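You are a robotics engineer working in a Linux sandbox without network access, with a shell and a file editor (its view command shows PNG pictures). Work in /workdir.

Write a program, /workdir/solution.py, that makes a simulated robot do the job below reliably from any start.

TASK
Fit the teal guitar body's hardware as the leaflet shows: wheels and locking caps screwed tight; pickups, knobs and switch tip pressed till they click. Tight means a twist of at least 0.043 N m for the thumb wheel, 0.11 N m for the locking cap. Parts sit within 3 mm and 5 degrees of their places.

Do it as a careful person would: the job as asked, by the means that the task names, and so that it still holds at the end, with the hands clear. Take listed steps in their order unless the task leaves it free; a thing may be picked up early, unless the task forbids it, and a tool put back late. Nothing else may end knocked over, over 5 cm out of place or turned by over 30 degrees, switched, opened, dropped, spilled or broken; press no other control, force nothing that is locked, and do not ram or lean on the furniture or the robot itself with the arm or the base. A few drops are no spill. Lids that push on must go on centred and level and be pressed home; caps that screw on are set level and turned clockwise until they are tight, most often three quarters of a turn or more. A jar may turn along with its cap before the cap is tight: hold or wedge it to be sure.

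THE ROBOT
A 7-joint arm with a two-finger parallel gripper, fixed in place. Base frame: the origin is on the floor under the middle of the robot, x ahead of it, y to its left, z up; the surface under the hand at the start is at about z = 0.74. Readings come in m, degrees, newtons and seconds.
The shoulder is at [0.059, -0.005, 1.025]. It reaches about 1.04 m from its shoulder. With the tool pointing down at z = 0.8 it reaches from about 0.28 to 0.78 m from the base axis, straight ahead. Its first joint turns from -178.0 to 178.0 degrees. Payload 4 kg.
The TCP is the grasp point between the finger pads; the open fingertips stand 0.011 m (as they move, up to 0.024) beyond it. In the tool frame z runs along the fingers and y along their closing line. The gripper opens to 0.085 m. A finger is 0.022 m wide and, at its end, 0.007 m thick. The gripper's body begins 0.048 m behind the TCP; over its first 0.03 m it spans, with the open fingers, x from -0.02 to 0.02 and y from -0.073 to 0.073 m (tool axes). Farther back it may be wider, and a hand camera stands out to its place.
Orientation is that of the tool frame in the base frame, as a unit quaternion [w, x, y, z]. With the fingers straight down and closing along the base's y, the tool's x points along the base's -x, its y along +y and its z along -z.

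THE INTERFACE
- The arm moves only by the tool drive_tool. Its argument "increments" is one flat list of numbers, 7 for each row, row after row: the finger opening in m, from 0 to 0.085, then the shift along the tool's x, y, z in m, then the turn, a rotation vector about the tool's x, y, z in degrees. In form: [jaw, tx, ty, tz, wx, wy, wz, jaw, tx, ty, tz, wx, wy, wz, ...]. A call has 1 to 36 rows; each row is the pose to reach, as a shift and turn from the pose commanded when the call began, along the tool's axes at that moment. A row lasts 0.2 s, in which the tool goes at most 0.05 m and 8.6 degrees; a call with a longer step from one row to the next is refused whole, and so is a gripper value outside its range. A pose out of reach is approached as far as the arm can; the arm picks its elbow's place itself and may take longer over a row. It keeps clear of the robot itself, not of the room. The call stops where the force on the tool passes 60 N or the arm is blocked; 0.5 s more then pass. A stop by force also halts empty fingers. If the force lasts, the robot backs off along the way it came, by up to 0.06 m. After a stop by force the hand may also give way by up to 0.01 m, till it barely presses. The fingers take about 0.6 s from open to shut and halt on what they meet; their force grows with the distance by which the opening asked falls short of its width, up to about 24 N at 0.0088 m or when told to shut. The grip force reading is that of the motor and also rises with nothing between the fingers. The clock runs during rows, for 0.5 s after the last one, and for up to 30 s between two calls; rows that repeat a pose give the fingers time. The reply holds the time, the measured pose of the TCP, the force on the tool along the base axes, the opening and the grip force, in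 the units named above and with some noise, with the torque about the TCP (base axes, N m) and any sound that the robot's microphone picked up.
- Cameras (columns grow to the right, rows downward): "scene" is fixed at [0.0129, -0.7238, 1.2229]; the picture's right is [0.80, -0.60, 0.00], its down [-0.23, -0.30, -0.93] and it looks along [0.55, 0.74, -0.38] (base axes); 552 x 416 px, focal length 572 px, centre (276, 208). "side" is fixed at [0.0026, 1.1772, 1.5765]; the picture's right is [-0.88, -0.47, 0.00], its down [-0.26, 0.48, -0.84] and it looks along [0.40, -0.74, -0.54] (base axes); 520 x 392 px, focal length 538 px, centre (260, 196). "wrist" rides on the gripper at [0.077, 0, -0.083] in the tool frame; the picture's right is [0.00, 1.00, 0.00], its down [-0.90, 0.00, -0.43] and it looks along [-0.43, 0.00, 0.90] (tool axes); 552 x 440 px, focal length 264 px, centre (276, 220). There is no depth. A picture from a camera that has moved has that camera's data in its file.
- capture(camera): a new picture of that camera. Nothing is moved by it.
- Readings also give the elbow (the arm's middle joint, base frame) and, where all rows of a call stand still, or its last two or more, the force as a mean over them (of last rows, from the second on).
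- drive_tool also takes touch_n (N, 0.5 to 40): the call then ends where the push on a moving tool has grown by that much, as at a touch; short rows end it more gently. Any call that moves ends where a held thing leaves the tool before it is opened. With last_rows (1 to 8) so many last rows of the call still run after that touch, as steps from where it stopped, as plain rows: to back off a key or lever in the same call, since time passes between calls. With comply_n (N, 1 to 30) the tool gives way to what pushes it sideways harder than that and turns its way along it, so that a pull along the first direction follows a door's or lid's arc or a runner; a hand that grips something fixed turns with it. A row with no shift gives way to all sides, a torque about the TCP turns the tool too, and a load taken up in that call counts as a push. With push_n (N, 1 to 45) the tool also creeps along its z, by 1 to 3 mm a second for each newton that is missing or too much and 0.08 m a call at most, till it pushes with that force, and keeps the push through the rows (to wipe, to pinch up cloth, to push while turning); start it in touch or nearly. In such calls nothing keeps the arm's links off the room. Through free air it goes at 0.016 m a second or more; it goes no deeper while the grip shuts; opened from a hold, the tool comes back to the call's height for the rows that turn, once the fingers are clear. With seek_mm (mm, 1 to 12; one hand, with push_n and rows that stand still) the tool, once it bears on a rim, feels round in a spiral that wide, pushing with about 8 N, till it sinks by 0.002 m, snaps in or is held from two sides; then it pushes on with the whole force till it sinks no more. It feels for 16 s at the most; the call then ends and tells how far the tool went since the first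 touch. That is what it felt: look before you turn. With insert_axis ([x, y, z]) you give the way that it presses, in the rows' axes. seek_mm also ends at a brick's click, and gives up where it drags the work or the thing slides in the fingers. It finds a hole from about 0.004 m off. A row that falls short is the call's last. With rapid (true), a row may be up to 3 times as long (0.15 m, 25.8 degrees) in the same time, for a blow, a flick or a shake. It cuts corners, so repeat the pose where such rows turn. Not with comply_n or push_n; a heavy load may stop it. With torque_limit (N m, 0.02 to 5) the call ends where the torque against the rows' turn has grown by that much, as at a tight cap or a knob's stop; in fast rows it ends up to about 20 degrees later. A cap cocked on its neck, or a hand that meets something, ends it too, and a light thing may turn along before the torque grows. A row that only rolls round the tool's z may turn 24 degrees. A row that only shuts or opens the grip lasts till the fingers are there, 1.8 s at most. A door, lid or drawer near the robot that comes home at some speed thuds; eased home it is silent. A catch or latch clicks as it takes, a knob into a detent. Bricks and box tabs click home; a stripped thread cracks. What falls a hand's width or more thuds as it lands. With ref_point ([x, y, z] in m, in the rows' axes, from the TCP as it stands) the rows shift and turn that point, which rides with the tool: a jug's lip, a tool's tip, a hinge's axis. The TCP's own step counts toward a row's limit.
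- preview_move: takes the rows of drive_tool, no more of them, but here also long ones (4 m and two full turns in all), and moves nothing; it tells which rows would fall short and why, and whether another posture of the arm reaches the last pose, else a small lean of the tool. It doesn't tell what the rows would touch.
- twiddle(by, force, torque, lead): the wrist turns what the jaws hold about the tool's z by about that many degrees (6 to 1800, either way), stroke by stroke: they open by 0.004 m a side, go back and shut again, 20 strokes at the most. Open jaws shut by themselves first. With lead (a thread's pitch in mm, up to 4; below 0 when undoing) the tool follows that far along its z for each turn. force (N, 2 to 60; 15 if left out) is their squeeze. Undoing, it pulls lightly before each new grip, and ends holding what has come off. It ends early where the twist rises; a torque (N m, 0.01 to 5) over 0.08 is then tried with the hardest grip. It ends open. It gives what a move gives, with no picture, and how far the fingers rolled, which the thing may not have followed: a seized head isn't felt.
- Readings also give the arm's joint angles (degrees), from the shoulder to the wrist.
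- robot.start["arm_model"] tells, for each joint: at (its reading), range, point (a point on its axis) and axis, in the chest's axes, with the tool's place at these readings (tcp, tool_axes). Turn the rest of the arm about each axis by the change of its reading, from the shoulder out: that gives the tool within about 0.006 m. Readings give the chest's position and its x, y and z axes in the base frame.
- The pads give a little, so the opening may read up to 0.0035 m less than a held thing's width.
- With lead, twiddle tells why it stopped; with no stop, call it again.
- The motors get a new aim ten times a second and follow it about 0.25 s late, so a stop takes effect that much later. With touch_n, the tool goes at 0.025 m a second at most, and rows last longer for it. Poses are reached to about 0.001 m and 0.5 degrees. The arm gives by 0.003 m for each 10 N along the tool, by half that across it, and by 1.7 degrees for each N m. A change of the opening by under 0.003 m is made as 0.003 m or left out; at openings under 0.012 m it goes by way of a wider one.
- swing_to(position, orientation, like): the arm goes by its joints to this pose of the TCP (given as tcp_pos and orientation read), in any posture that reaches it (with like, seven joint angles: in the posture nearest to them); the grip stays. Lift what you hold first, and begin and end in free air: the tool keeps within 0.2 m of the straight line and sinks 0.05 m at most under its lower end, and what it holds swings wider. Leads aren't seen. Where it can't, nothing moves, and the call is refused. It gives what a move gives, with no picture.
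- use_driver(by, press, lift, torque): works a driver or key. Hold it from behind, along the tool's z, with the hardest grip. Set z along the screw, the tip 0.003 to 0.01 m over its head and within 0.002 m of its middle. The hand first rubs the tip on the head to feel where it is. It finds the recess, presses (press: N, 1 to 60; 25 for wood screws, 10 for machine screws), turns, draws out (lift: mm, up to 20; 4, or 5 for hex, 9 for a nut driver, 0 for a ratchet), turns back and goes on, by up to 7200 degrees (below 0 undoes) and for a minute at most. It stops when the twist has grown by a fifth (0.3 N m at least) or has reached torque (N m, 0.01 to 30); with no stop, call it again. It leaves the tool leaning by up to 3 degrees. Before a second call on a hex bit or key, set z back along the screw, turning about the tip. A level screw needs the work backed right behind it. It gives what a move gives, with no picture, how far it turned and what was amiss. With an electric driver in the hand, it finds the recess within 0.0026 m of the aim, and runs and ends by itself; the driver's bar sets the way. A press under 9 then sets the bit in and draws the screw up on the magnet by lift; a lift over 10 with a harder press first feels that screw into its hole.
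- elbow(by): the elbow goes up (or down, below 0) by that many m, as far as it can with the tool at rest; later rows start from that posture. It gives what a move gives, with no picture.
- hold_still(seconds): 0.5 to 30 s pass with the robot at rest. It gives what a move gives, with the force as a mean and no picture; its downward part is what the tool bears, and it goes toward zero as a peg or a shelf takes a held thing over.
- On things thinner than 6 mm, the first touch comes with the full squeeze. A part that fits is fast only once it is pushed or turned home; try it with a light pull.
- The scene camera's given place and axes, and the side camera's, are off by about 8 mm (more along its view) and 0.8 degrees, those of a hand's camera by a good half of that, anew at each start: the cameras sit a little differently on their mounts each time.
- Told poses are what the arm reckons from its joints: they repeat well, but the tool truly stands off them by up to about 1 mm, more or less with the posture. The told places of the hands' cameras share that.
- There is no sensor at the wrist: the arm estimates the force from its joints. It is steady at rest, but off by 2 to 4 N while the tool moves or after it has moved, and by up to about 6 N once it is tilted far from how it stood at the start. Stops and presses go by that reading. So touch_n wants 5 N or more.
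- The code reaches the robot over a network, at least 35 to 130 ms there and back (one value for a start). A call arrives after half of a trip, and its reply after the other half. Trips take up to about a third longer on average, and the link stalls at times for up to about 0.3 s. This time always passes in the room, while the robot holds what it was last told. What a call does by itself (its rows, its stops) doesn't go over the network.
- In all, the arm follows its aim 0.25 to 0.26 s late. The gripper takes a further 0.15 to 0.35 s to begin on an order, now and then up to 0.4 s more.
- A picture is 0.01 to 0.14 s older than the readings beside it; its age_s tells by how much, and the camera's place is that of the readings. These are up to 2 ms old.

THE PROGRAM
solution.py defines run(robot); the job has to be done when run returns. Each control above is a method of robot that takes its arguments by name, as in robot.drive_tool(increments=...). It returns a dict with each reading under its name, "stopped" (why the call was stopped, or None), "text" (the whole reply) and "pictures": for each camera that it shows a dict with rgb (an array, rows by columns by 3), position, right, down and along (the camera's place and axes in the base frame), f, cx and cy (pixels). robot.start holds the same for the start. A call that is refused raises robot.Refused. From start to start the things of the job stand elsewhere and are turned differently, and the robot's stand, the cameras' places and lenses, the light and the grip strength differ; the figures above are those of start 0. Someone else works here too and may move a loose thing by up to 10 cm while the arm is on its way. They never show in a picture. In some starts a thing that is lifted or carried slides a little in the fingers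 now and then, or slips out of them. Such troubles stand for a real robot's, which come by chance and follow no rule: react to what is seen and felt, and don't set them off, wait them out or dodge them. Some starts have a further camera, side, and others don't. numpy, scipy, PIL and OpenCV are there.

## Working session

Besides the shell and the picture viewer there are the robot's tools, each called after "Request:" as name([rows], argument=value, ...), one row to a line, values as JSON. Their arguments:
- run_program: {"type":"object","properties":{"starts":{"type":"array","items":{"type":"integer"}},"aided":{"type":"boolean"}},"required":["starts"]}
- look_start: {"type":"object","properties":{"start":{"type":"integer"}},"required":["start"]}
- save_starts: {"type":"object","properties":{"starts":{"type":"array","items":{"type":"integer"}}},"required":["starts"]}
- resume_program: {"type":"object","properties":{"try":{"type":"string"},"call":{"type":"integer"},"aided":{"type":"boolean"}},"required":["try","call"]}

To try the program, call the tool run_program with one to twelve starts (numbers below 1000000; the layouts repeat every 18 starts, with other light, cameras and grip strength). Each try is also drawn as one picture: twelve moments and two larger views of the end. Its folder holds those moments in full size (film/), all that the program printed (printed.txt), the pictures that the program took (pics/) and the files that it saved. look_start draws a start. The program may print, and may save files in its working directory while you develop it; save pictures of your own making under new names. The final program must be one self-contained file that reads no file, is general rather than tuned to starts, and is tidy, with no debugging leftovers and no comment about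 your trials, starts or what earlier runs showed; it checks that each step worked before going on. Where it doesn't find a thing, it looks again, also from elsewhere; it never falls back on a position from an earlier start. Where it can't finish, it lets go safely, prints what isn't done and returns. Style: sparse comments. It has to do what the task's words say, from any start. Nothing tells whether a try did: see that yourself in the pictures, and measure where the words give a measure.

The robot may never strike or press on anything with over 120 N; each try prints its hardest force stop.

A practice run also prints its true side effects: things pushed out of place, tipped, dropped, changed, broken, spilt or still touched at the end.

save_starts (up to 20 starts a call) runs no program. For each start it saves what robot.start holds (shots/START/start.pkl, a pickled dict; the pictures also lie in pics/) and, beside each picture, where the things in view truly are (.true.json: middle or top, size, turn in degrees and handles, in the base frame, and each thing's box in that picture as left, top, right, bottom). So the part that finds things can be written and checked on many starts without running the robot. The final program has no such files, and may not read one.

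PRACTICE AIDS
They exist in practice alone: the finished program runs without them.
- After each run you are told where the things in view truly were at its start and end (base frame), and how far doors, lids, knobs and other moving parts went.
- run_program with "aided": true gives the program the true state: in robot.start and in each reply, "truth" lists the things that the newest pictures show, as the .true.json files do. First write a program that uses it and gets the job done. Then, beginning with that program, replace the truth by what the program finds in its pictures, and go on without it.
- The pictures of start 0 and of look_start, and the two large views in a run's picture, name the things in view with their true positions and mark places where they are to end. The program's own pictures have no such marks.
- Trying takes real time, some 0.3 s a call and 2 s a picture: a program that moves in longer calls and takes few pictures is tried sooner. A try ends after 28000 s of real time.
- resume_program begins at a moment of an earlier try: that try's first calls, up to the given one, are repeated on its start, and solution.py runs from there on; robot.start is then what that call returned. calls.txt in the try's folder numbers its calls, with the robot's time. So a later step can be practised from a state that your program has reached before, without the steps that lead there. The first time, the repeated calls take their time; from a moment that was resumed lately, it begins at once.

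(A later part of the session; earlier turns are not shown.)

Request:
run_program(starts=[81016,81017,81018,81019,81020,81021,81022,81024,81026,81028,81030,81031])

```text
start 81016: the program ran to its end; ended at 1660 s after 804 calls; force stops 0; side effects: none; picture: runs/039_start81016/film.png
truly, at the start (base frame, m): guitar body middle [0.601, 0.12, 0.773], turned -90.0 degrees; saddle bridge middle [0.488, 0.445, 0.755], turned 93.0 degrees; stop tailpiece middle [0.523, -0.141, 0.755], turned -90.0 degrees; thumb wheel middle [0.44, 0.362, 0.744], turned -18.0 degrees; locking cap middle [0.628, -0.19, 0.756], turned -116.0 degrees; thumb wheel middle [0.615, 0.399, 0.753], turned -13.0 degrees; locking cap middle [0.525, -0.317, 0.747], turned 121.0 degrees; guitar pickup middle [0.658, -0.141, 0.764], turned -90.0 degrees; guitar pickup middle [0.602, 0.601, 0.755], turned 83.0 degrees; volume knob middle [0.798, -0.127, 0.747], turned -10.0 degrees; volume knob middle [0.427, -0.179, 0.747], turned -107.0 degrees; tone knob middle [0.563, 0.481, 0.756], turned -92.0 degrees; tone knob middle [0.485, 0.523, 0.752], turned 145.0 degrees; switch tip middle [0.564, -0.196, 0.755], turned 135.0 degrees
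truly, at the end (base frame, m): guitar body middle [0.601, 0.121, 0.773], turned -90.0 degrees; saddle bridge middle [0.603, 0.171, 0.799], turned 90.0 degrees; stop tailpiece middle [0.602, 0.219, 0.792], turned -90.0 degrees; thumb wheel middle [0.64, 0.171, 0.788], turned -38.0 degrees; locking cap middle [0.561, 0.218, 0.805], turned -48.0 degrees; thumb wheel middle [0.566, 0.17, 0.788], turned -22.0 degrees; locking cap middle [0.643, 0.219, 0.805], turned 137.0 degrees; guitar pickup middle [0.603, 0.031, 0.78], turned -90.0 degrees; guitar pickup middle [0.603, 0.123, 0.78], turned 91.0 degrees; volume knob middle [0.472, 0.192, 0.791], turned 20.0 degrees; volume knob middle [0.513, 0.16, 0.791], turned -58.0 degrees; tone knob middle [0.515, 0.222, 0.791], turned -111.0 degrees; tone knob middle [0.481, 0.256, 0.791], turned 113.0 degrees; switch tip middle [0.688, -0.031, 0.799], turned -129.0 degrees; brown hardware board middle [0.593, -0.175, 0.744], turned -90.0 degrees; green mini plug middle [0.694, -0.282, 0.754], turned -90.0 degrees

start 81017: the program ran to its end; ended at 1452 s after 680 calls; force stops 0; side effects: none; picture: runs/039_start81017/film.png
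truly, at the start (base frame, m): guitar body middle [0.551, -0.069, 0.773], turned -88.0 degrees; saddle bridge middle [0.732, 0.178, 0.746], turned 91.0 degrees; stop tailpiece middle [0.473, -0.341, 0.755], turned -90.0 degrees; thumb wheel middle [0.575, 0.392, 0.744], turned -87.0 degrees; locking cap middle [0.533, -0.382, 0.756], turned 169.0 degrees; thumb wheel middle [0.584, 0.24, 0.753], turned -54.0 degrees; locking cap middle [0.559, -0.503, 0.747], turned -15.0 degrees; guitar pickup middle [0.596, -0.399, 0.764], turned 180.0 degrees; guitar pickup middle [0.663, 0.29, 0.764], turned -31.0 degrees; volume knob middle [0.72, -0.429, 0.747], turned 164.0 degrees; volume knob middle [0.605, -0.324, 0.756], turned -65.0 degrees; tone knob middle [0.442, 0.289, 0.756], turned 9.0 degrees; tone knob middle [0.48, 0.375, 0.747], turned 112.0 degrees; switch tip middle [0.533, -0.415, 0.757], turned -90.0 degrees; beige hardware board middle [0.543, 0.245, 0.744], turned -90.0 degrees; brown hardware board middle [0.543, -0.375, 0.744], turned -90.0 degrees
truly, at the end (base frame, m): guitar body middle [0.55, -0.069, 0.773], turned -88.0 degrees; saddle bridge middle [0.551, -0.018, 0.799], turned 92.0 degrees; stop tailpiece middle [0.55, 0.029, 0.792], turned -88.0 degrees; thumb wheel middle [0.514, -0.02, 0.788], turned -126.0 degrees; locking cap middle [0.59, 0.03, 0.805], turned -161.0 degrees; thumb wheel middle [0.588, -0.018, 0.788], turned -84.0 degrees; locking cap middle [0.508, 0.028, 0.805], turned 18.0 degrees; guitar pickup middle [0.556, -0.159, 0.78], turned -88.0 degrees; guitar pickup middle [0.552, -0.067, 0.78], turned -88.0 degrees; volume knob middle [0.42, -0.001, 0.791], turned -149.0 degrees; volume knob middle [0.461, -0.032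, 0.791], turned -45.0 degrees; tone knob middle [0.462, 0.03, 0.791], turned -23.0 degrees; tone knob middle [0.427, 0.063, 0.791], turned 73.0 degrees; switch tip middle [0.642, -0.218, 0.799], turned -64.0 degrees; brown hardware board middle [0.543, -0.375, 0.744], turned -90.0 degrees

start 81018: the program ran to its end; ended at 1742 s after 869 calls; force stops 0; side effects: none; picture: runs/039_start81018/film.png
truly, at the start (base frame, m): guitar body middle [0.621, 0.142, 0.773], turned -89.0 degrees; saddle bridge middle [0.788, 0.522, 0.746], turned -160.0 degrees; stop tailpiece middle [0.497, -0.104, 0.755], turned 76.0 degrees; thumb wheel middle [0.497, 0.472, 0.753], turned -49.0 degrees; locking cap middle [0.64, -0.203, 0.756], turned -89.0 degrees; thumb wheel middle [0.575, 0.444, 0.753], turned -68.0 degrees; locking cap middle [0.428, -0.234, 0.747], turned -97.0 degrees; guitar pickup middle [0.663, -0.129, 0.764], turned -89.0 degrees; guitar pickup middle [0.44, 0.394, 0.761], turned 90.0 degrees; volume knob middle [0.538, -0.351, 0.747], turned -132.0 degrees; volume knob middle [0.477, -0.284, 0.747], turned 62.0 degrees; tone knob middle [0.57, 0.484, 0.756], turned -170.0 degrees; tone knob middle [0.491, 0.521, 0.753], turned -97.0 degrees; switch tip middle [0.59, -0.204, 0.757], turned -89.0 degrees; beige hardware board middle [0.593, 0.445, 0.744], turned -90.0 degrees
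truly, at the end (base frame, m): guitar body middle [0.621, 0.142, 0.773], turned -89.0 degrees; saddle bridge middle [0.623, 0.193, 0.799], turned 91.0 degrees; stop tailpiece middle [0.623, 0.241, 0.792], turned 90.0 degrees; thumb wheel middle [0.586, 0.192, 0.788], turned -73.0 degrees; locking cap middle [0.663, 0.241, 0.805], turned -65.0 degrees; thumb wheel middle [0.66, 0.193, 0.788], turned -105.0 degrees; locking cap middle [0.581, 0.24, 0.805], turned -63.0 degrees; guitar pickup middle [0.625, 0.053, 0.78], turned -89.0 degrees; guitar pickup middle [0.623, 0.145, 0.78], turned -89.0 degrees; volume knob middle [0.533, 0.181, 0.791], turned -68.0 degrees; volume knob middle [0.493, 0.213, 0.791], turned 122.0 degrees; tone knob middle [0.535, 0.243, 0.791], turned 171.0 degrees; tone knob middle [0.501, 0.277, 0.791], turned -166.0 degrees; switch tip middle [0.709, -0.008, 0.799], turned -71.0 degrees; brown hardware board middle [0.599, -0.164, 0.744], turned -89.0 degrees; green mini plug middle [0.694, -0.282, 0.754], turned -90.0 degrees

start 81019: the program ran to its end; ended at 1632 s after 762 calls; force stops 0; side effects: none; picture: runs/039_start81019/film.png
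truly, at the start (base frame, m): guitar body middle [0.523, -0.02, 0.773], turned -90.0 degrees; saddle bridge middle [0.495, 0.432, 0.746], turned 118.0 degrees; stop tailpiece middle [0.423, -0.291, 0.755], turned -90.0 degrees; thumb wheel middle [0.583, 0.443, 0.744], turned 164.0 degrees; locking cap middle [0.533, -0.365, 0.756], turned -90.0 degrees; thumb wheel middle [0.498, 0.336, 0.753], turned -109.0 degrees; locking cap middle [0.401, -0.413, 0.749], turned -7.0 degrees; guitar pickup middle [0.615, -0.347, 0.764], turned -115.0 degrees; guitar pickup middle [0.657, 0.254, 0.76], turned 88.0 degrees; volume knob middle [0.429, -0.357, 0.756], turned 171.0 degrees; volume knob middle [0.691, -0.266, 0.747], turned -51.0 degrees; tone knob middle [0.456, 0.335, 0.756], turned -90.0 degrees; tone knob middle [0.412, 0.404, 0.747], turned 171.0 degrees; switch tip middle [0.483, -0.365, 0.757], turned -90.0 degrees; beige hardware board middle [0.493, 0.295, 0.744], turned -90.0 degrees
truly, at the end (base frame, m): guitar body middle [0.522, -0.02, 0.773], turned -90.0 degrees; saddle bridge middle [0.525, 0.03, 0.799], turned 90.0 degrees; stop tailpiece middle [0.524, 0.077, 0.792], turned -90.0 degrees; thumb wheel middle [0.561, 0.03, 0.788], turned 131.0 degrees; locking cap middle [0.565, 0.078, 0.805], turned -67.0 degrees; thumb wheel middle [0.487, 0.03, 0.788], turned -133.0 degrees; locking cap middle [0.483, 0.078, 0.805], turned -168.0 degrees; guitar pickup middle [0.524, -0.11, 0.78], turned -90.0 degrees; guitar pickup middle [0.524, -0.018, 0.78], turned -90.0 degrees; volume knob middle [0.434, 0.02, 0.791], turned -137.0 degrees; volume knob middle [0.394, 0.051, 0.791], turned -17.0 degrees; tone knob middle [0.403, 0.115, 0.791], turned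 -109.0 degrees; tone knob middle [0.437, 0.082, 0.791], turned 142.0 degrees; switch tip middle [0.608, -0.172, 0.799], turned -62.0 degrees; brown hardware board middle [0.493, -0.325, 0.744], turned -90.0 degrees; green mini plug middle [0.594, -0.432, 0.754], turned -90.0 degrees

start 81020: the program ran to its end; ended at 1925 s after 930 calls; force stops 0; side effects: none; picture: runs/039_start81020/film.png
truly, at the start (base frame, m): guitar body middle [0.643, 0.13, 0.773], turned -90.0 degrees; saddle bridge middle [0.484, 0.422, 0.746], turned -20.0 degrees; stop tailpiece middle [0.588, -0.12, 0.755], turned -73.0 degrees; thumb wheel middle [0.539, 0.363, 0.744], turned -160.0 degrees; locking cap middle [0.683, -0.215, 0.756], turned -90.0 degrees; thumb wheel middle [0.644, 0.484, 0.753], turned -173.0 degrees; locking cap middle [0.687, -0.254, 0.747], turned -55.0 degrees; guitar pickup middle [0.514, -0.344, 0.755], turned -32.0 degrees; guitar pickup middle [0.849, 0.409, 0.755], turned 59.0 degrees; volume knob middle [0.64, -0.337, 0.747], turned 24.0 degrees; volume knob middle [0.587, -0.272, 0.747], turned 89.0 degrees; tone knob middle [0.554, 0.525, 0.752], turned -5.0 degrees; tone knob middle [0.533, 0.485, 0.756], turned -90.0 degrees; switch tip middle [0.651, -0.225, 0.755], turned 155.0 degrees; beige hardware board middle [0.643, 0.445, 0.744], turned -90.0 degrees
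truly, at the end (base frame, m): guitar body middle [0.643, 0.13, 0.773], turned -90.0 degrees; saddle bridge middle [0.645, 0.179, 0.799], turned -90.0 degrees; stop tailpiece middle [0.646, 0.228, 0.792], turned -90.0 degrees; thumb wheel middle [0.682, 0.18, 0.788], turned 131.0 degrees; locking cap middle [0.686, 0.228, 0.805], turned -93.0 degrees; thumb wheel middle [0.608, 0.18, 0.788], turned 160.0 degrees; locking cap middle [0.604, 0.228, 0.805], turned 29.0 degrees; guitar pickup middle [0.645, 0.04, 0.78], turned 90.0 degrees; guitar pickup middle [0.645, 0.132, 0.78], turned 90.0 degrees; volume knob middle [0.555, 0.17, 0.791], turned 66.0 degrees; volume knob middle [0.515, 0.202, 0.791], turned -174.0 degrees; tone knob middle [0.524, 0.266, 0.791], turned -40.0 degrees; tone knob middle [0.558, 0.232, 0.791], turned -108.0 degrees; switch tip middle [0.729, -0.022, 0.799], turned 124.0 degrees; brown hardware board middle [0.643, -0.175, 0.744], turned -90.0 degrees

start 81021: the program ran to its end; ended at 1651 s after 831 calls; force stops 0; side effects: none; picture: runs/039_start81021/film.png
truly, at the start (base frame, m): guitar body middle [0.512, 0.083, 0.773], turned -93.0 degrees; saddle bridge middle [0.438, 0.364, 0.755], turned -89.0 degrees; stop tailpiece middle [0.423, -0.191, 0.755], turned -90.0 degrees; thumb wheel middle [0.684, 0.368, 0.744], turned -117.0 degrees; locking cap middle [0.461, -0.268, 0.756], turned 71.0 degrees; thumb wheel middle [0.479, 0.407, 0.753], turned -128.0 degrees; locking cap middle [0.6, -0.237, 0.756], turned -176.0 degrees; guitar pickup middle [0.407, -0.341, 0.755], turned 85.0 degrees; guitar pickup middle [0.547, 0.534, 0.755], turned 24.0 degrees; volume knob middle [0.314, -0.137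, 0.747], turned -24.0 degrees; volume knob middle [0.689, -0.271, 0.747], turned 155.0 degrees; tone knob middle [0.448, 0.503, 0.747], turned 89.0 degrees; tone knob middle [0.397, 0.437, 0.756], turned -89.0 degrees; switch tip middle [0.515, -0.188, 0.755], turned -44.0 degrees; brown hardware board middle [0.493, -0.225, 0.744], turned -90.0 degrees; green mini plug middle [0.594, -0.332, 0.754], turned -90.0 degrees
truly, at the end (base frame, m): guitar body middle [0.512, 0.083, 0.773], turned -93.0 degrees; saddle bridge middle [0.517, 0.132, 0.799], turned -93.0 degrees; stop tailpiece middle [0.519, 0.18, 0.792], turned -93.0 degrees; thumb wheel middle [0.48, 0.134, 0.788], turned -111.0 degrees; locking cap middle [0.478, 0.183, 0.805], turned 112.0 degrees; thumb wheel middle [0.554, 0.131, 0.788], turned -160.0 degrees; locking cap middle [0.56, 0.179, 0.805], turned -162.0 degrees; guitar pickup middle [0.51, -0.007, 0.78], turned 87.0 degrees; guitar pickup middle [0.514, 0.085, 0.78], turned 87.0 degrees; volume knob middle [0.388, 0.161, 0.791], turned 51.0 degrees; volume knob middle [0.426, 0.127, 0.791], turned -149.0 degrees; tone knob middle [0.432, 0.189, 0.791], turned 53.0 degrees; tone knob middle [0.4, 0.224, 0.791], turned -115.0 degrees; switch tip middle [0.591, -0.073, 0.799], turned -154.0 degrees; brown hardware board middle [0.493, -0.225, 0.744], turned -90.0 degrees; green mini plug middle [0.594, -0.332, 0.754], turned -90.0 degrees

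start 81022: the program ran to its end; ended at 1562 s after 777 calls; force stops 0; side effects: none; picture: runs/039_start81022/film.png
truly, at the start (base frame, m): guitar body middle [0.543, -0.02, 0.773], turned -90.0 degrees; saddle bridge middle [0.458, 0.252, 0.755], turned -177.0 degrees; stop tailpiece middle [0.473, -0.291, 0.755], turned -90.0 degrees; thumb wheel middle [0.712, 0.256, 0.744], turned -99.0 degrees; locking cap middle [0.583, -0.365, 0.756], turned -90.0 degrees; thumb wheel middle [0.567, 0.333, 0.753], turned -90.0 degrees; locking cap middle [0.728, -0.282, 0.747], turned -128.0 degrees; guitar pickup middle [0.75, -0.079, 0.755], turned -26.0 degrees; guitar pickup middle [0.377, 0.264, 0.76], turned -8.0 degrees; volume knob middle [0.452, -0.448, 0.747], turned 28.0 degrees; volume knob middle [0.365, -0.407, 0.747], turned -51.0 degrees; tone knob middle [0.427, 0.393, 0.747], turned 142.0 degrees; tone knob middle [0.512, 0.395, 0.747], turned -88.0 degrees; switch tip middle [0.533, -0.365, 0.757], turned -90.0 degrees; beige hardware board middle [0.53, 0.294, 0.744], turned -90.0 degrees
truly, at the end (base frame, m): guitar body middle [0.543, -0.02, 0.773], turned -90.0 degrees; saddle bridge middle [0.545, 0.031, 0.799], turned 90.0 degrees; stop tailpiece middle [0.546, 0.079, 0.792], turned -90.0 degrees; thumb wheel middle [0.582, 0.03, 0.788], turned -119.0 degrees; locking cap middle [0.586, 0.078, 0.805], turned -60.0 degrees; thumb wheel middle [0.508, 0.03, 0.788], turned -119.0 degrees; locking cap middle [0.504, 0.078, 0.805], turned -100.0 degrees; guitar pickup middle [0.545, -0.11, 0.78], turned -90.0 degrees; guitar pickup middle [0.545, -0.018, 0.78], turned -91.0 degrees; volume knob middle [0.455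, 0.02, 0.791], turned 74.0 degrees; volume knob middle [0.415, 0.052, 0.791], turned 6.0 degrees; tone knob middle [0.458, 0.082, 0.791], turned 94.0 degrees; tone knob middle [0.424, 0.116, 0.791], turned -135.0 degrees; switch tip middle [0.629, -0.172, 0.799], turned -67.0 degrees; brown hardware board middle [0.543, -0.325, 0.744], turned -90.0 degrees

start 81024: the program ran to its end; ended at 2196 s after 1164 calls; force stops 0; side effects: none; picture: runs/039_start81024/film.png
truly, at the start (base frame, m): guitar body middle [0.472, -0.019, 0.773], turned -93.0 degrees; saddle bridge middle [0.568, 0.395, 0.746], turned -77.0 degrees; stop tailpiece middle [0.373, -0.291, 0.755], turned -90.0 degrees; thumb wheel middle [0.357, 0.28, 0.753], turned 54.0 degrees; locking cap middle [0.458, -0.333, 0.756], turned -178.0 degrees; thumb wheel middle [0.429, 0.278, 0.753], turned -101.0 degrees; locking cap middle [0.27, -0.282, 0.747], turned -18.0 degrees; guitar pickup middle [0.436, -0.443, 0.755], turned 101.0 degrees; guitar pickup middle [0.644, 0.299, 0.755], turned 32.0 degrees; volume knob middle [0.304, -0.443, 0.747], turned -49.0 degrees; volume knob middle [0.56, -0.328, 0.756], turned 106.0 degrees; tone knob middle [0.42, 0.363, 0.756], turned -30.0 degrees; tone knob middle [0.36, 0.372, 0.753], turned 88.0 degrees; switch tip middle [0.454, -0.277, 0.755], turned 83.0 degrees; beige hardware board middle [0.443, 0.295, 0.744], turned -90.0 degrees
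truly, at the end (base frame, m): guitar body middle [0.472, -0.02, 0.773], turned -93.0 degrees; saddle bridge middle [0.476, 0.03, 0.799], turned -93.0 degrees; stop tailpiece middle [0.479, 0.078, 0.792], turned -93.0 degrees; thumb wheel middle [0.439, 0.032, 0.788], turned -31.0 degrees; locking cap middle [0.52, 0.076, 0.805], turned -145.0 degrees; thumb wheel middle [0.513, 0.028, 0.788], turned -120.0 degrees; locking cap middle [0.438, 0.08, 0.805], turned 25.0 degrees; guitar pickup middle [0.469, -0.11, 0.78], turned 87.0 degrees; guitar pickup middle [0.474, -0.018, 0.78], turned 87.0 degrees; volume knob middle [0.348, 0.059, 0.791], turned 23.0 degrees; volume knob middle [0.386, 0.025, 0.791], turned 139.0 degrees; tone knob middle [0.392, 0.087, 0.791], turned -50.0 degrees; tone knob middle [0.36, 0.122, 0.791], turned 20.0 degrees; switch tip middle [0.55, -0.176, 0.799], turned -135.0 degrees; brown hardware board middle [0.443, -0.325, 0.744], turned -90.0 degrees; guitar leaflet middle [0.82, -0.117, 0.873], turned -103.0 degrees

start 81026: the program ran to its end; ended at 1896 s after 933 calls; force stops 0; side effects: none; picture: runs/039_start81026/film.png
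truly, at the start (base frame, m): guitar body middle [0.551, 0.029, 0.773], turned -92.0 degrees; saddle bridge middle [0.541, 0.494, 0.746], turned 25.0 degrees; stop tailpiece middle [0.446, -0.278, 0.755], turned 136.0 degrees; thumb wheel middle [0.383, 0.359, 0.744], turned -73.0 degrees; locking cap middle [0.535, -0.238, 0.756], turned 79.0 degrees; thumb wheel middle [0.568, 0.361, 0.753], turned -148.0 degrees; locking cap middle [0.36, -0.363, 0.747], turned 125.0 degrees; guitar pickup middle [0.75, -0.25, 0.755], turned 86.0 degrees; guitar pickup middle [0.735, 0.456, 0.755], turned 143.0 degrees; volume knob middle [0.637, -0.242, 0.756], turned 17.0 degrees; volume knob middle [0.546, -0.408, 0.747], turned 41.0 degrees; tone knob middle [0.452, 0.464, 0.747], turned 145.0 degrees; tone knob middle [0.466, 0.411, 0.756], turned -179.0 degrees; switch tip middle [0.519, -0.302, 0.755], turned 34.0 degrees; beige hardware board middle [0.565, 0.344, 0.744], turned -92.0 degrees
truly, at the end (base frame, m): guitar body middle [0.551, 0.029, 0.773], turned -92.0 degrees; saddle bridge middle [0.556, 0.079, 0.799], turned -93.0 degrees; stop tailpiece middle [0.558, 0.127, 0.792], turned 87.0 degrees; thumb wheel middle [0.592, 0.077, 0.788], turned -111.0 degrees; locking cap middle [0.598, 0.125, 0.805], turned 103.0 degrees; thumb wheel middle [0.518, 0.081, 0.788], turned 171.0 degrees; locking cap middle [0.516, 0.129, 0.805], turned 169.0 degrees; guitar pickup middle [0.549, -0.061, 0.78], turned 87.0 degrees; guitar pickup middle [0.553, 0.031, 0.78], turned 88.0 degrees; volume knob middle [0.426, 0.106, 0.791], turned 46.0 degrees; volume knob middle [0.465, 0.073, 0.791], turned 84.0 degrees; tone knob middle [0.47, 0.135, 0.791], turned 120.0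 degrees; tone knob middle [0.438, 0.17, 0.791], turned 158.0 degrees; switch tip middle [0.63, -0.126, 0.799], turned -133.0 degrees; brown hardware board middle [0.543, -0.275, 0.744], turned -90.0 degrees

start 81028: the program ran to its end; ended at 1695 s after 810 calls; force stops 0; side effects: none; picture: runs/039_start81028/film.png
truly, at the start (base frame, m): guitar body middle [0.593, -0.07, 0.773], turned -90.0 degrees; saddle bridge middle [0.492, 0.244, 0.755], turned 81.0 degrees; stop tailpiece middle [0.512, -0.359, 0.755], turned -67.0 degrees; thumb wheel middle [0.78, 0.069, 0.744], turned -116.0 degrees; locking cap middle [0.589, -0.331, 0.756], turned 150.0 degrees; thumb wheel middle [0.618, 0.263, 0.753], turned -141.0 degrees; locking cap middle [0.726, -0.384, 0.756], turned 88.0 degrees; guitar pickup middle [0.658, -0.341, 0.764], turned -90.0 degrees; guitar pickup middle [0.611, 0.416, 0.755], turned -126.0 degrees; volume knob middle [0.585, -0.459, 0.752], turned 175.0 degrees; volume knob middle [0.52, -0.526, 0.747], turned 112.0 degrees; tone knob middle [0.492, 0.367, 0.747], turned -175.0 degrees; tone knob middle [0.539, 0.337, 0.747], turned 163.0 degrees; switch tip middle [0.589, -0.384, 0.755], turned -154.0 degrees; beige hardware board middle [0.592, 0.232, 0.744], turned -95.0 degrees
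truly, at the end (base frame, m): guitar body middle [0.593, -0.07, 0.773], turned -90.0 degrees; saddle bridge middle [0.595, -0.02, 0.799], turned 90.0 degrees; stop tailpiece middle [0.596, 0.028, 0.792], turned -90.0 degrees; thumb wheel middle [0.558, -0.02, 0.788], turned -126.0 degrees; locking cap middle [0.636, 0.028, 0.805], turned 164.0 degrees; thumb wheel middle [0.632, -0.02, 0.788], turned -170.0 degrees; locking cap middle [0.554, 0.028, 0.805], turned 106.0 degrees; guitar pickup middle [0.595, -0.16, 0.78], turned -90.0 degrees; guitar pickup middle [0.595, -0.068, 0.78], turned -90.0 degrees; volume knob middle [0.465, 0.002, 0.791], turned 146.0 degrees; volume knob middle [0.505, -0.03, 0.791], turned 157.0 degrees; tone knob middle [0.474, 0.066, 0.791], turned 162.0 degrees; tone knob middle [0.508, 0.032, 0.791], turned 122.0 degrees; switch tip middle [0.679, -0.222, 0.799], turned -123.0 degrees; brown hardware board middle [0.593, -0.375, 0.744], turned -90.0 degrees

start 81030: the program ran to its end; ended at 1843 s after 943 calls; force stops 0; side effects: none; picture: runs/039_start81030/film.png
truly, at the start (base frame, m): guitar body middle [0.643, 0.03, 0.773], turned -90.0 degrees; saddle bridge middle [0.573, 0.274, 0.754], turned -72.0 degrees; stop tailpiece middle [0.573, -0.241, 0.755], turned -90.0 degrees; thumb wheel middle [0.572, 0.332, 0.753], turned 118.0 degrees; locking cap middle [0.683, -0.315, 0.756], turned -90.0 degrees; thumb wheel middle [0.654, 0.33, 0.753], turned 76.0 degrees; locking cap middle [0.651, -0.395, 0.747], turned 84.0 degrees; guitar pickup middle [0.719, -0.24, 0.764], turned 56.0 degrees; guitar pickup middle [0.718, 0.5, 0.755], turned 131.0 degrees; volume knob middle [0.513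, -0.368, 0.747], turned -24.0 degrees; volume knob middle [0.595, -0.418, 0.747], turned 8.0 degrees; tone knob middle [0.616, 0.425, 0.752], turned -36.0 degrees; tone knob middle [0.564, 0.474, 0.747], turned -9.0 degrees; switch tip middle [0.648, -0.231, 0.755], turned -11.0 degrees; brown hardware board middle [0.643, -0.275, 0.744], turned -90.0 degrees
truly, at the end (base frame, m): guitar body middle [0.643, 0.03, 0.773], turned -90.0 degrees; saddle bridge middle [0.645, 0.08, 0.799], turned -90.0 degrees; stop tailpiece middle [0.645, 0.127, 0.792], turned -90.0 degrees; thumb wheel middle [0.682, 0.08, 0.788], turned 100.0 degrees; locking cap middle [0.686, 0.128, 0.805], turned -68.0 degrees; thumb wheel middle [0.608, 0.08, 0.788], turned 57.0 degrees; locking cap middle [0.604, 0.128, 0.805], turned 112.0 degrees; guitar pickup middle [0.645, -0.06, 0.78], turned 90.0 degrees; guitar pickup middle [0.645, 0.032, 0.78], turned 90.0 degrees; volume knob middle [0.555, 0.07, 0.791], turned 55.0 degrees; volume knob middle [0.515, 0.102, 0.791], turned 60.0 degrees; tone knob middle [0.524, 0.166, 0.791], turned -48.0 degrees; tone knob middle [0.558, 0.132, 0.791], turned -34.0 degrees; switch tip middle [0.729, -0.122, 0.799], turned 99.0 degrees; brown hardware board middle [0.643, -0.275, 0.744], turned -90.0 degrees

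start 81031: the program ran to its end; ended at 2069 s after 1084 calls; force stops 0; side effects: none; picture: runs/039_start81031/film.png
truly, at the start (base frame, m): guitar body middle [0.593, 0.03, 0.773], turned -90.0 degrees; saddle bridge middle [0.448, 0.43, 0.747], turned 85.0 degrees; stop tailpiece middle [0.523, -0.19, 0.749], turned -92.0 degrees; thumb wheel middle [0.596, 0.496, 0.744], turned 15.0 degrees; locking cap middle [0.642, -0.29, 0.756], turned -106.0 degrees; thumb wheel middle [0.629, 0.394, 0.753], turned 28.0 degrees; locking cap middle [0.468, -0.323, 0.756], turned 149.0 degrees; guitar pickup middle [0.795, -0.245, 0.755], turned 104.0 degrees; guitar pickup middle [0.528, 0.31, 0.764], turned 180.0 degrees; volume knob middle [0.584, -0.439, 0.747], turned -174.0 degrees; volume knob middle [0.489, -0.384, 0.747], turned 130.0 degrees; tone knob middle [0.56, 0.398, 0.756], turned -74.0 degrees; tone knob middle [0.495, 0.459, 0.747], turned 83.0 degrees; switch tip middle [0.625, -0.251, 0.755], turned -50.0 degrees; brown hardware board middle [0.593, -0.275, 0.744], turned -90.0 degrees
truly, at the end (base frame, m): guitar body middle [0.592, 0.03, 0.773], turned -90.0 degrees; saddle bridge middle [0.594, 0.08, 0.799], turned -90.0 degrees; stop tailpiece middle [0.595, 0.128, 0.792], turned -90.0 degrees; thumb wheel middle [0.631, 0.08, 0.788], turned -28.0 degrees; locking cap middle [0.635, 0.128, 0.805], turned -92.0 degrees; thumb wheel middle [0.557, 0.08, 0.788], turned 9.0 degrees; locking cap middle [0.553, 0.128, 0.805], turned 180.0 degrees; guitar pickup middle [0.595, -0.06, 0.78], turned 90.0 degrees; guitar pickup middle [0.594, 0.032, 0.78], turned 90.0 degrees; volume knob middle [0.464, 0.101,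 0.791], turned -117.0 degrees; volume knob middle [0.504, 0.07, 0.791], turned -172.0 degrees; tone knob middle [0.507, 0.132, 0.791], turned -100.0 degrees; tone knob middle [0.473, 0.166, 0.791], turned 51.0 degrees; switch tip middle [0.679, -0.122, 0.799], turned -150.0 degrees; brown hardware board middle [0.593, -0.275, 0.744], turned -90.0 degrees
```

```bash
cd /workdir && cmp solution.py sol_039_final.py && echo same && python3 -m py_compile solution.py && wc -l solution.py && grep -nE "open\(|pickle|truth|np\.load|imwrite|\.save\(" solution.py; ls runs | tail -14; ls runs/039_start81016
```

```text
same
1816 solution.py
037_start7208
038_start7201
039_start81016
039_start81017
039_start81018
039_start81019
039_start81020
039_start81021
039_start81022
039_start81024
039_start81026
039_start81028
039_start81030
039_start81031
calls.txt
film
film.png
pics
printed.txt
solution.py
```

View /workdir/runs/039_start81016/film.png

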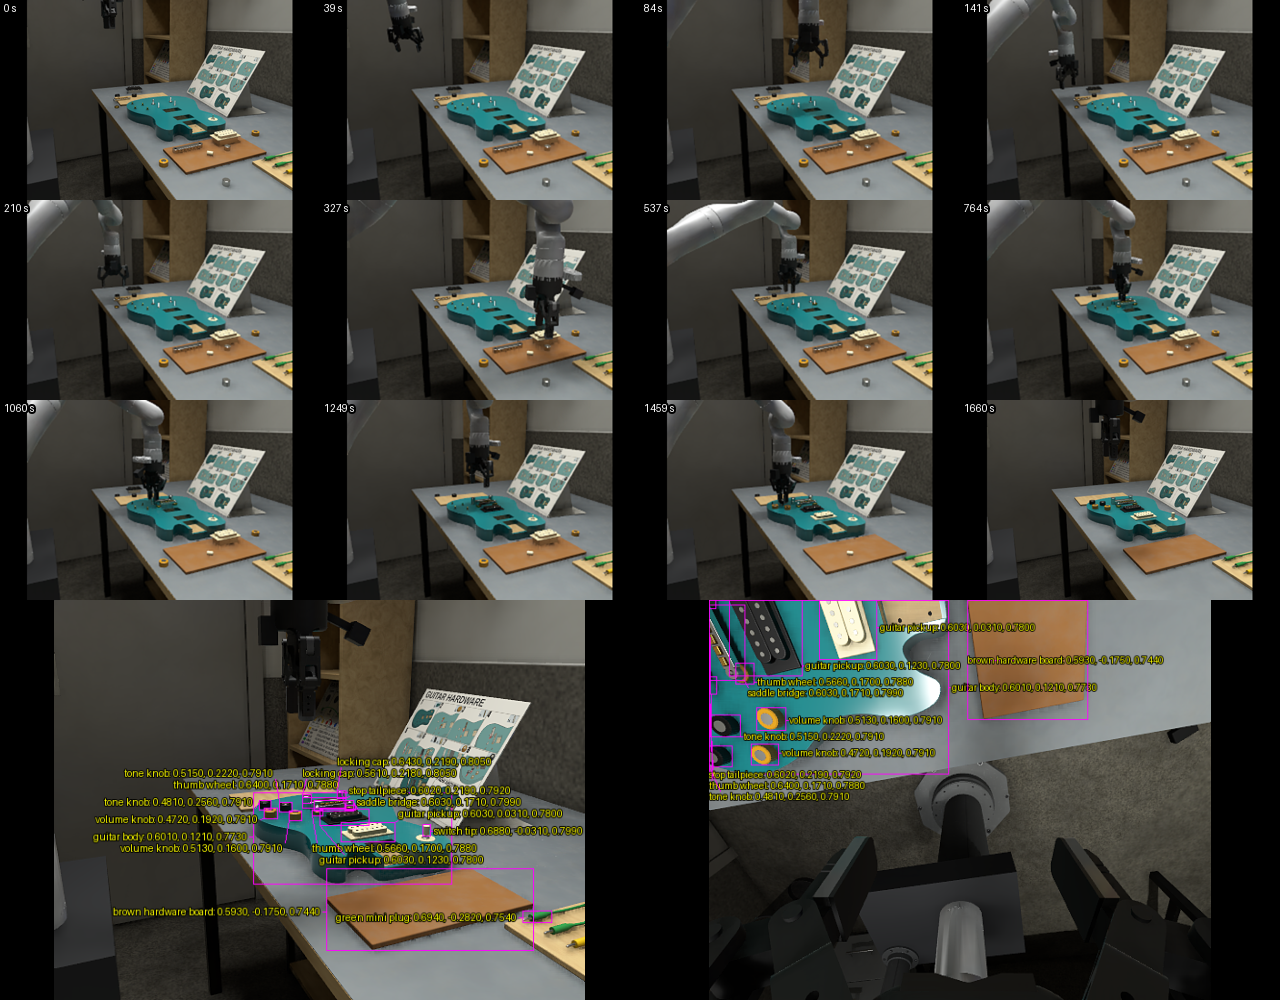

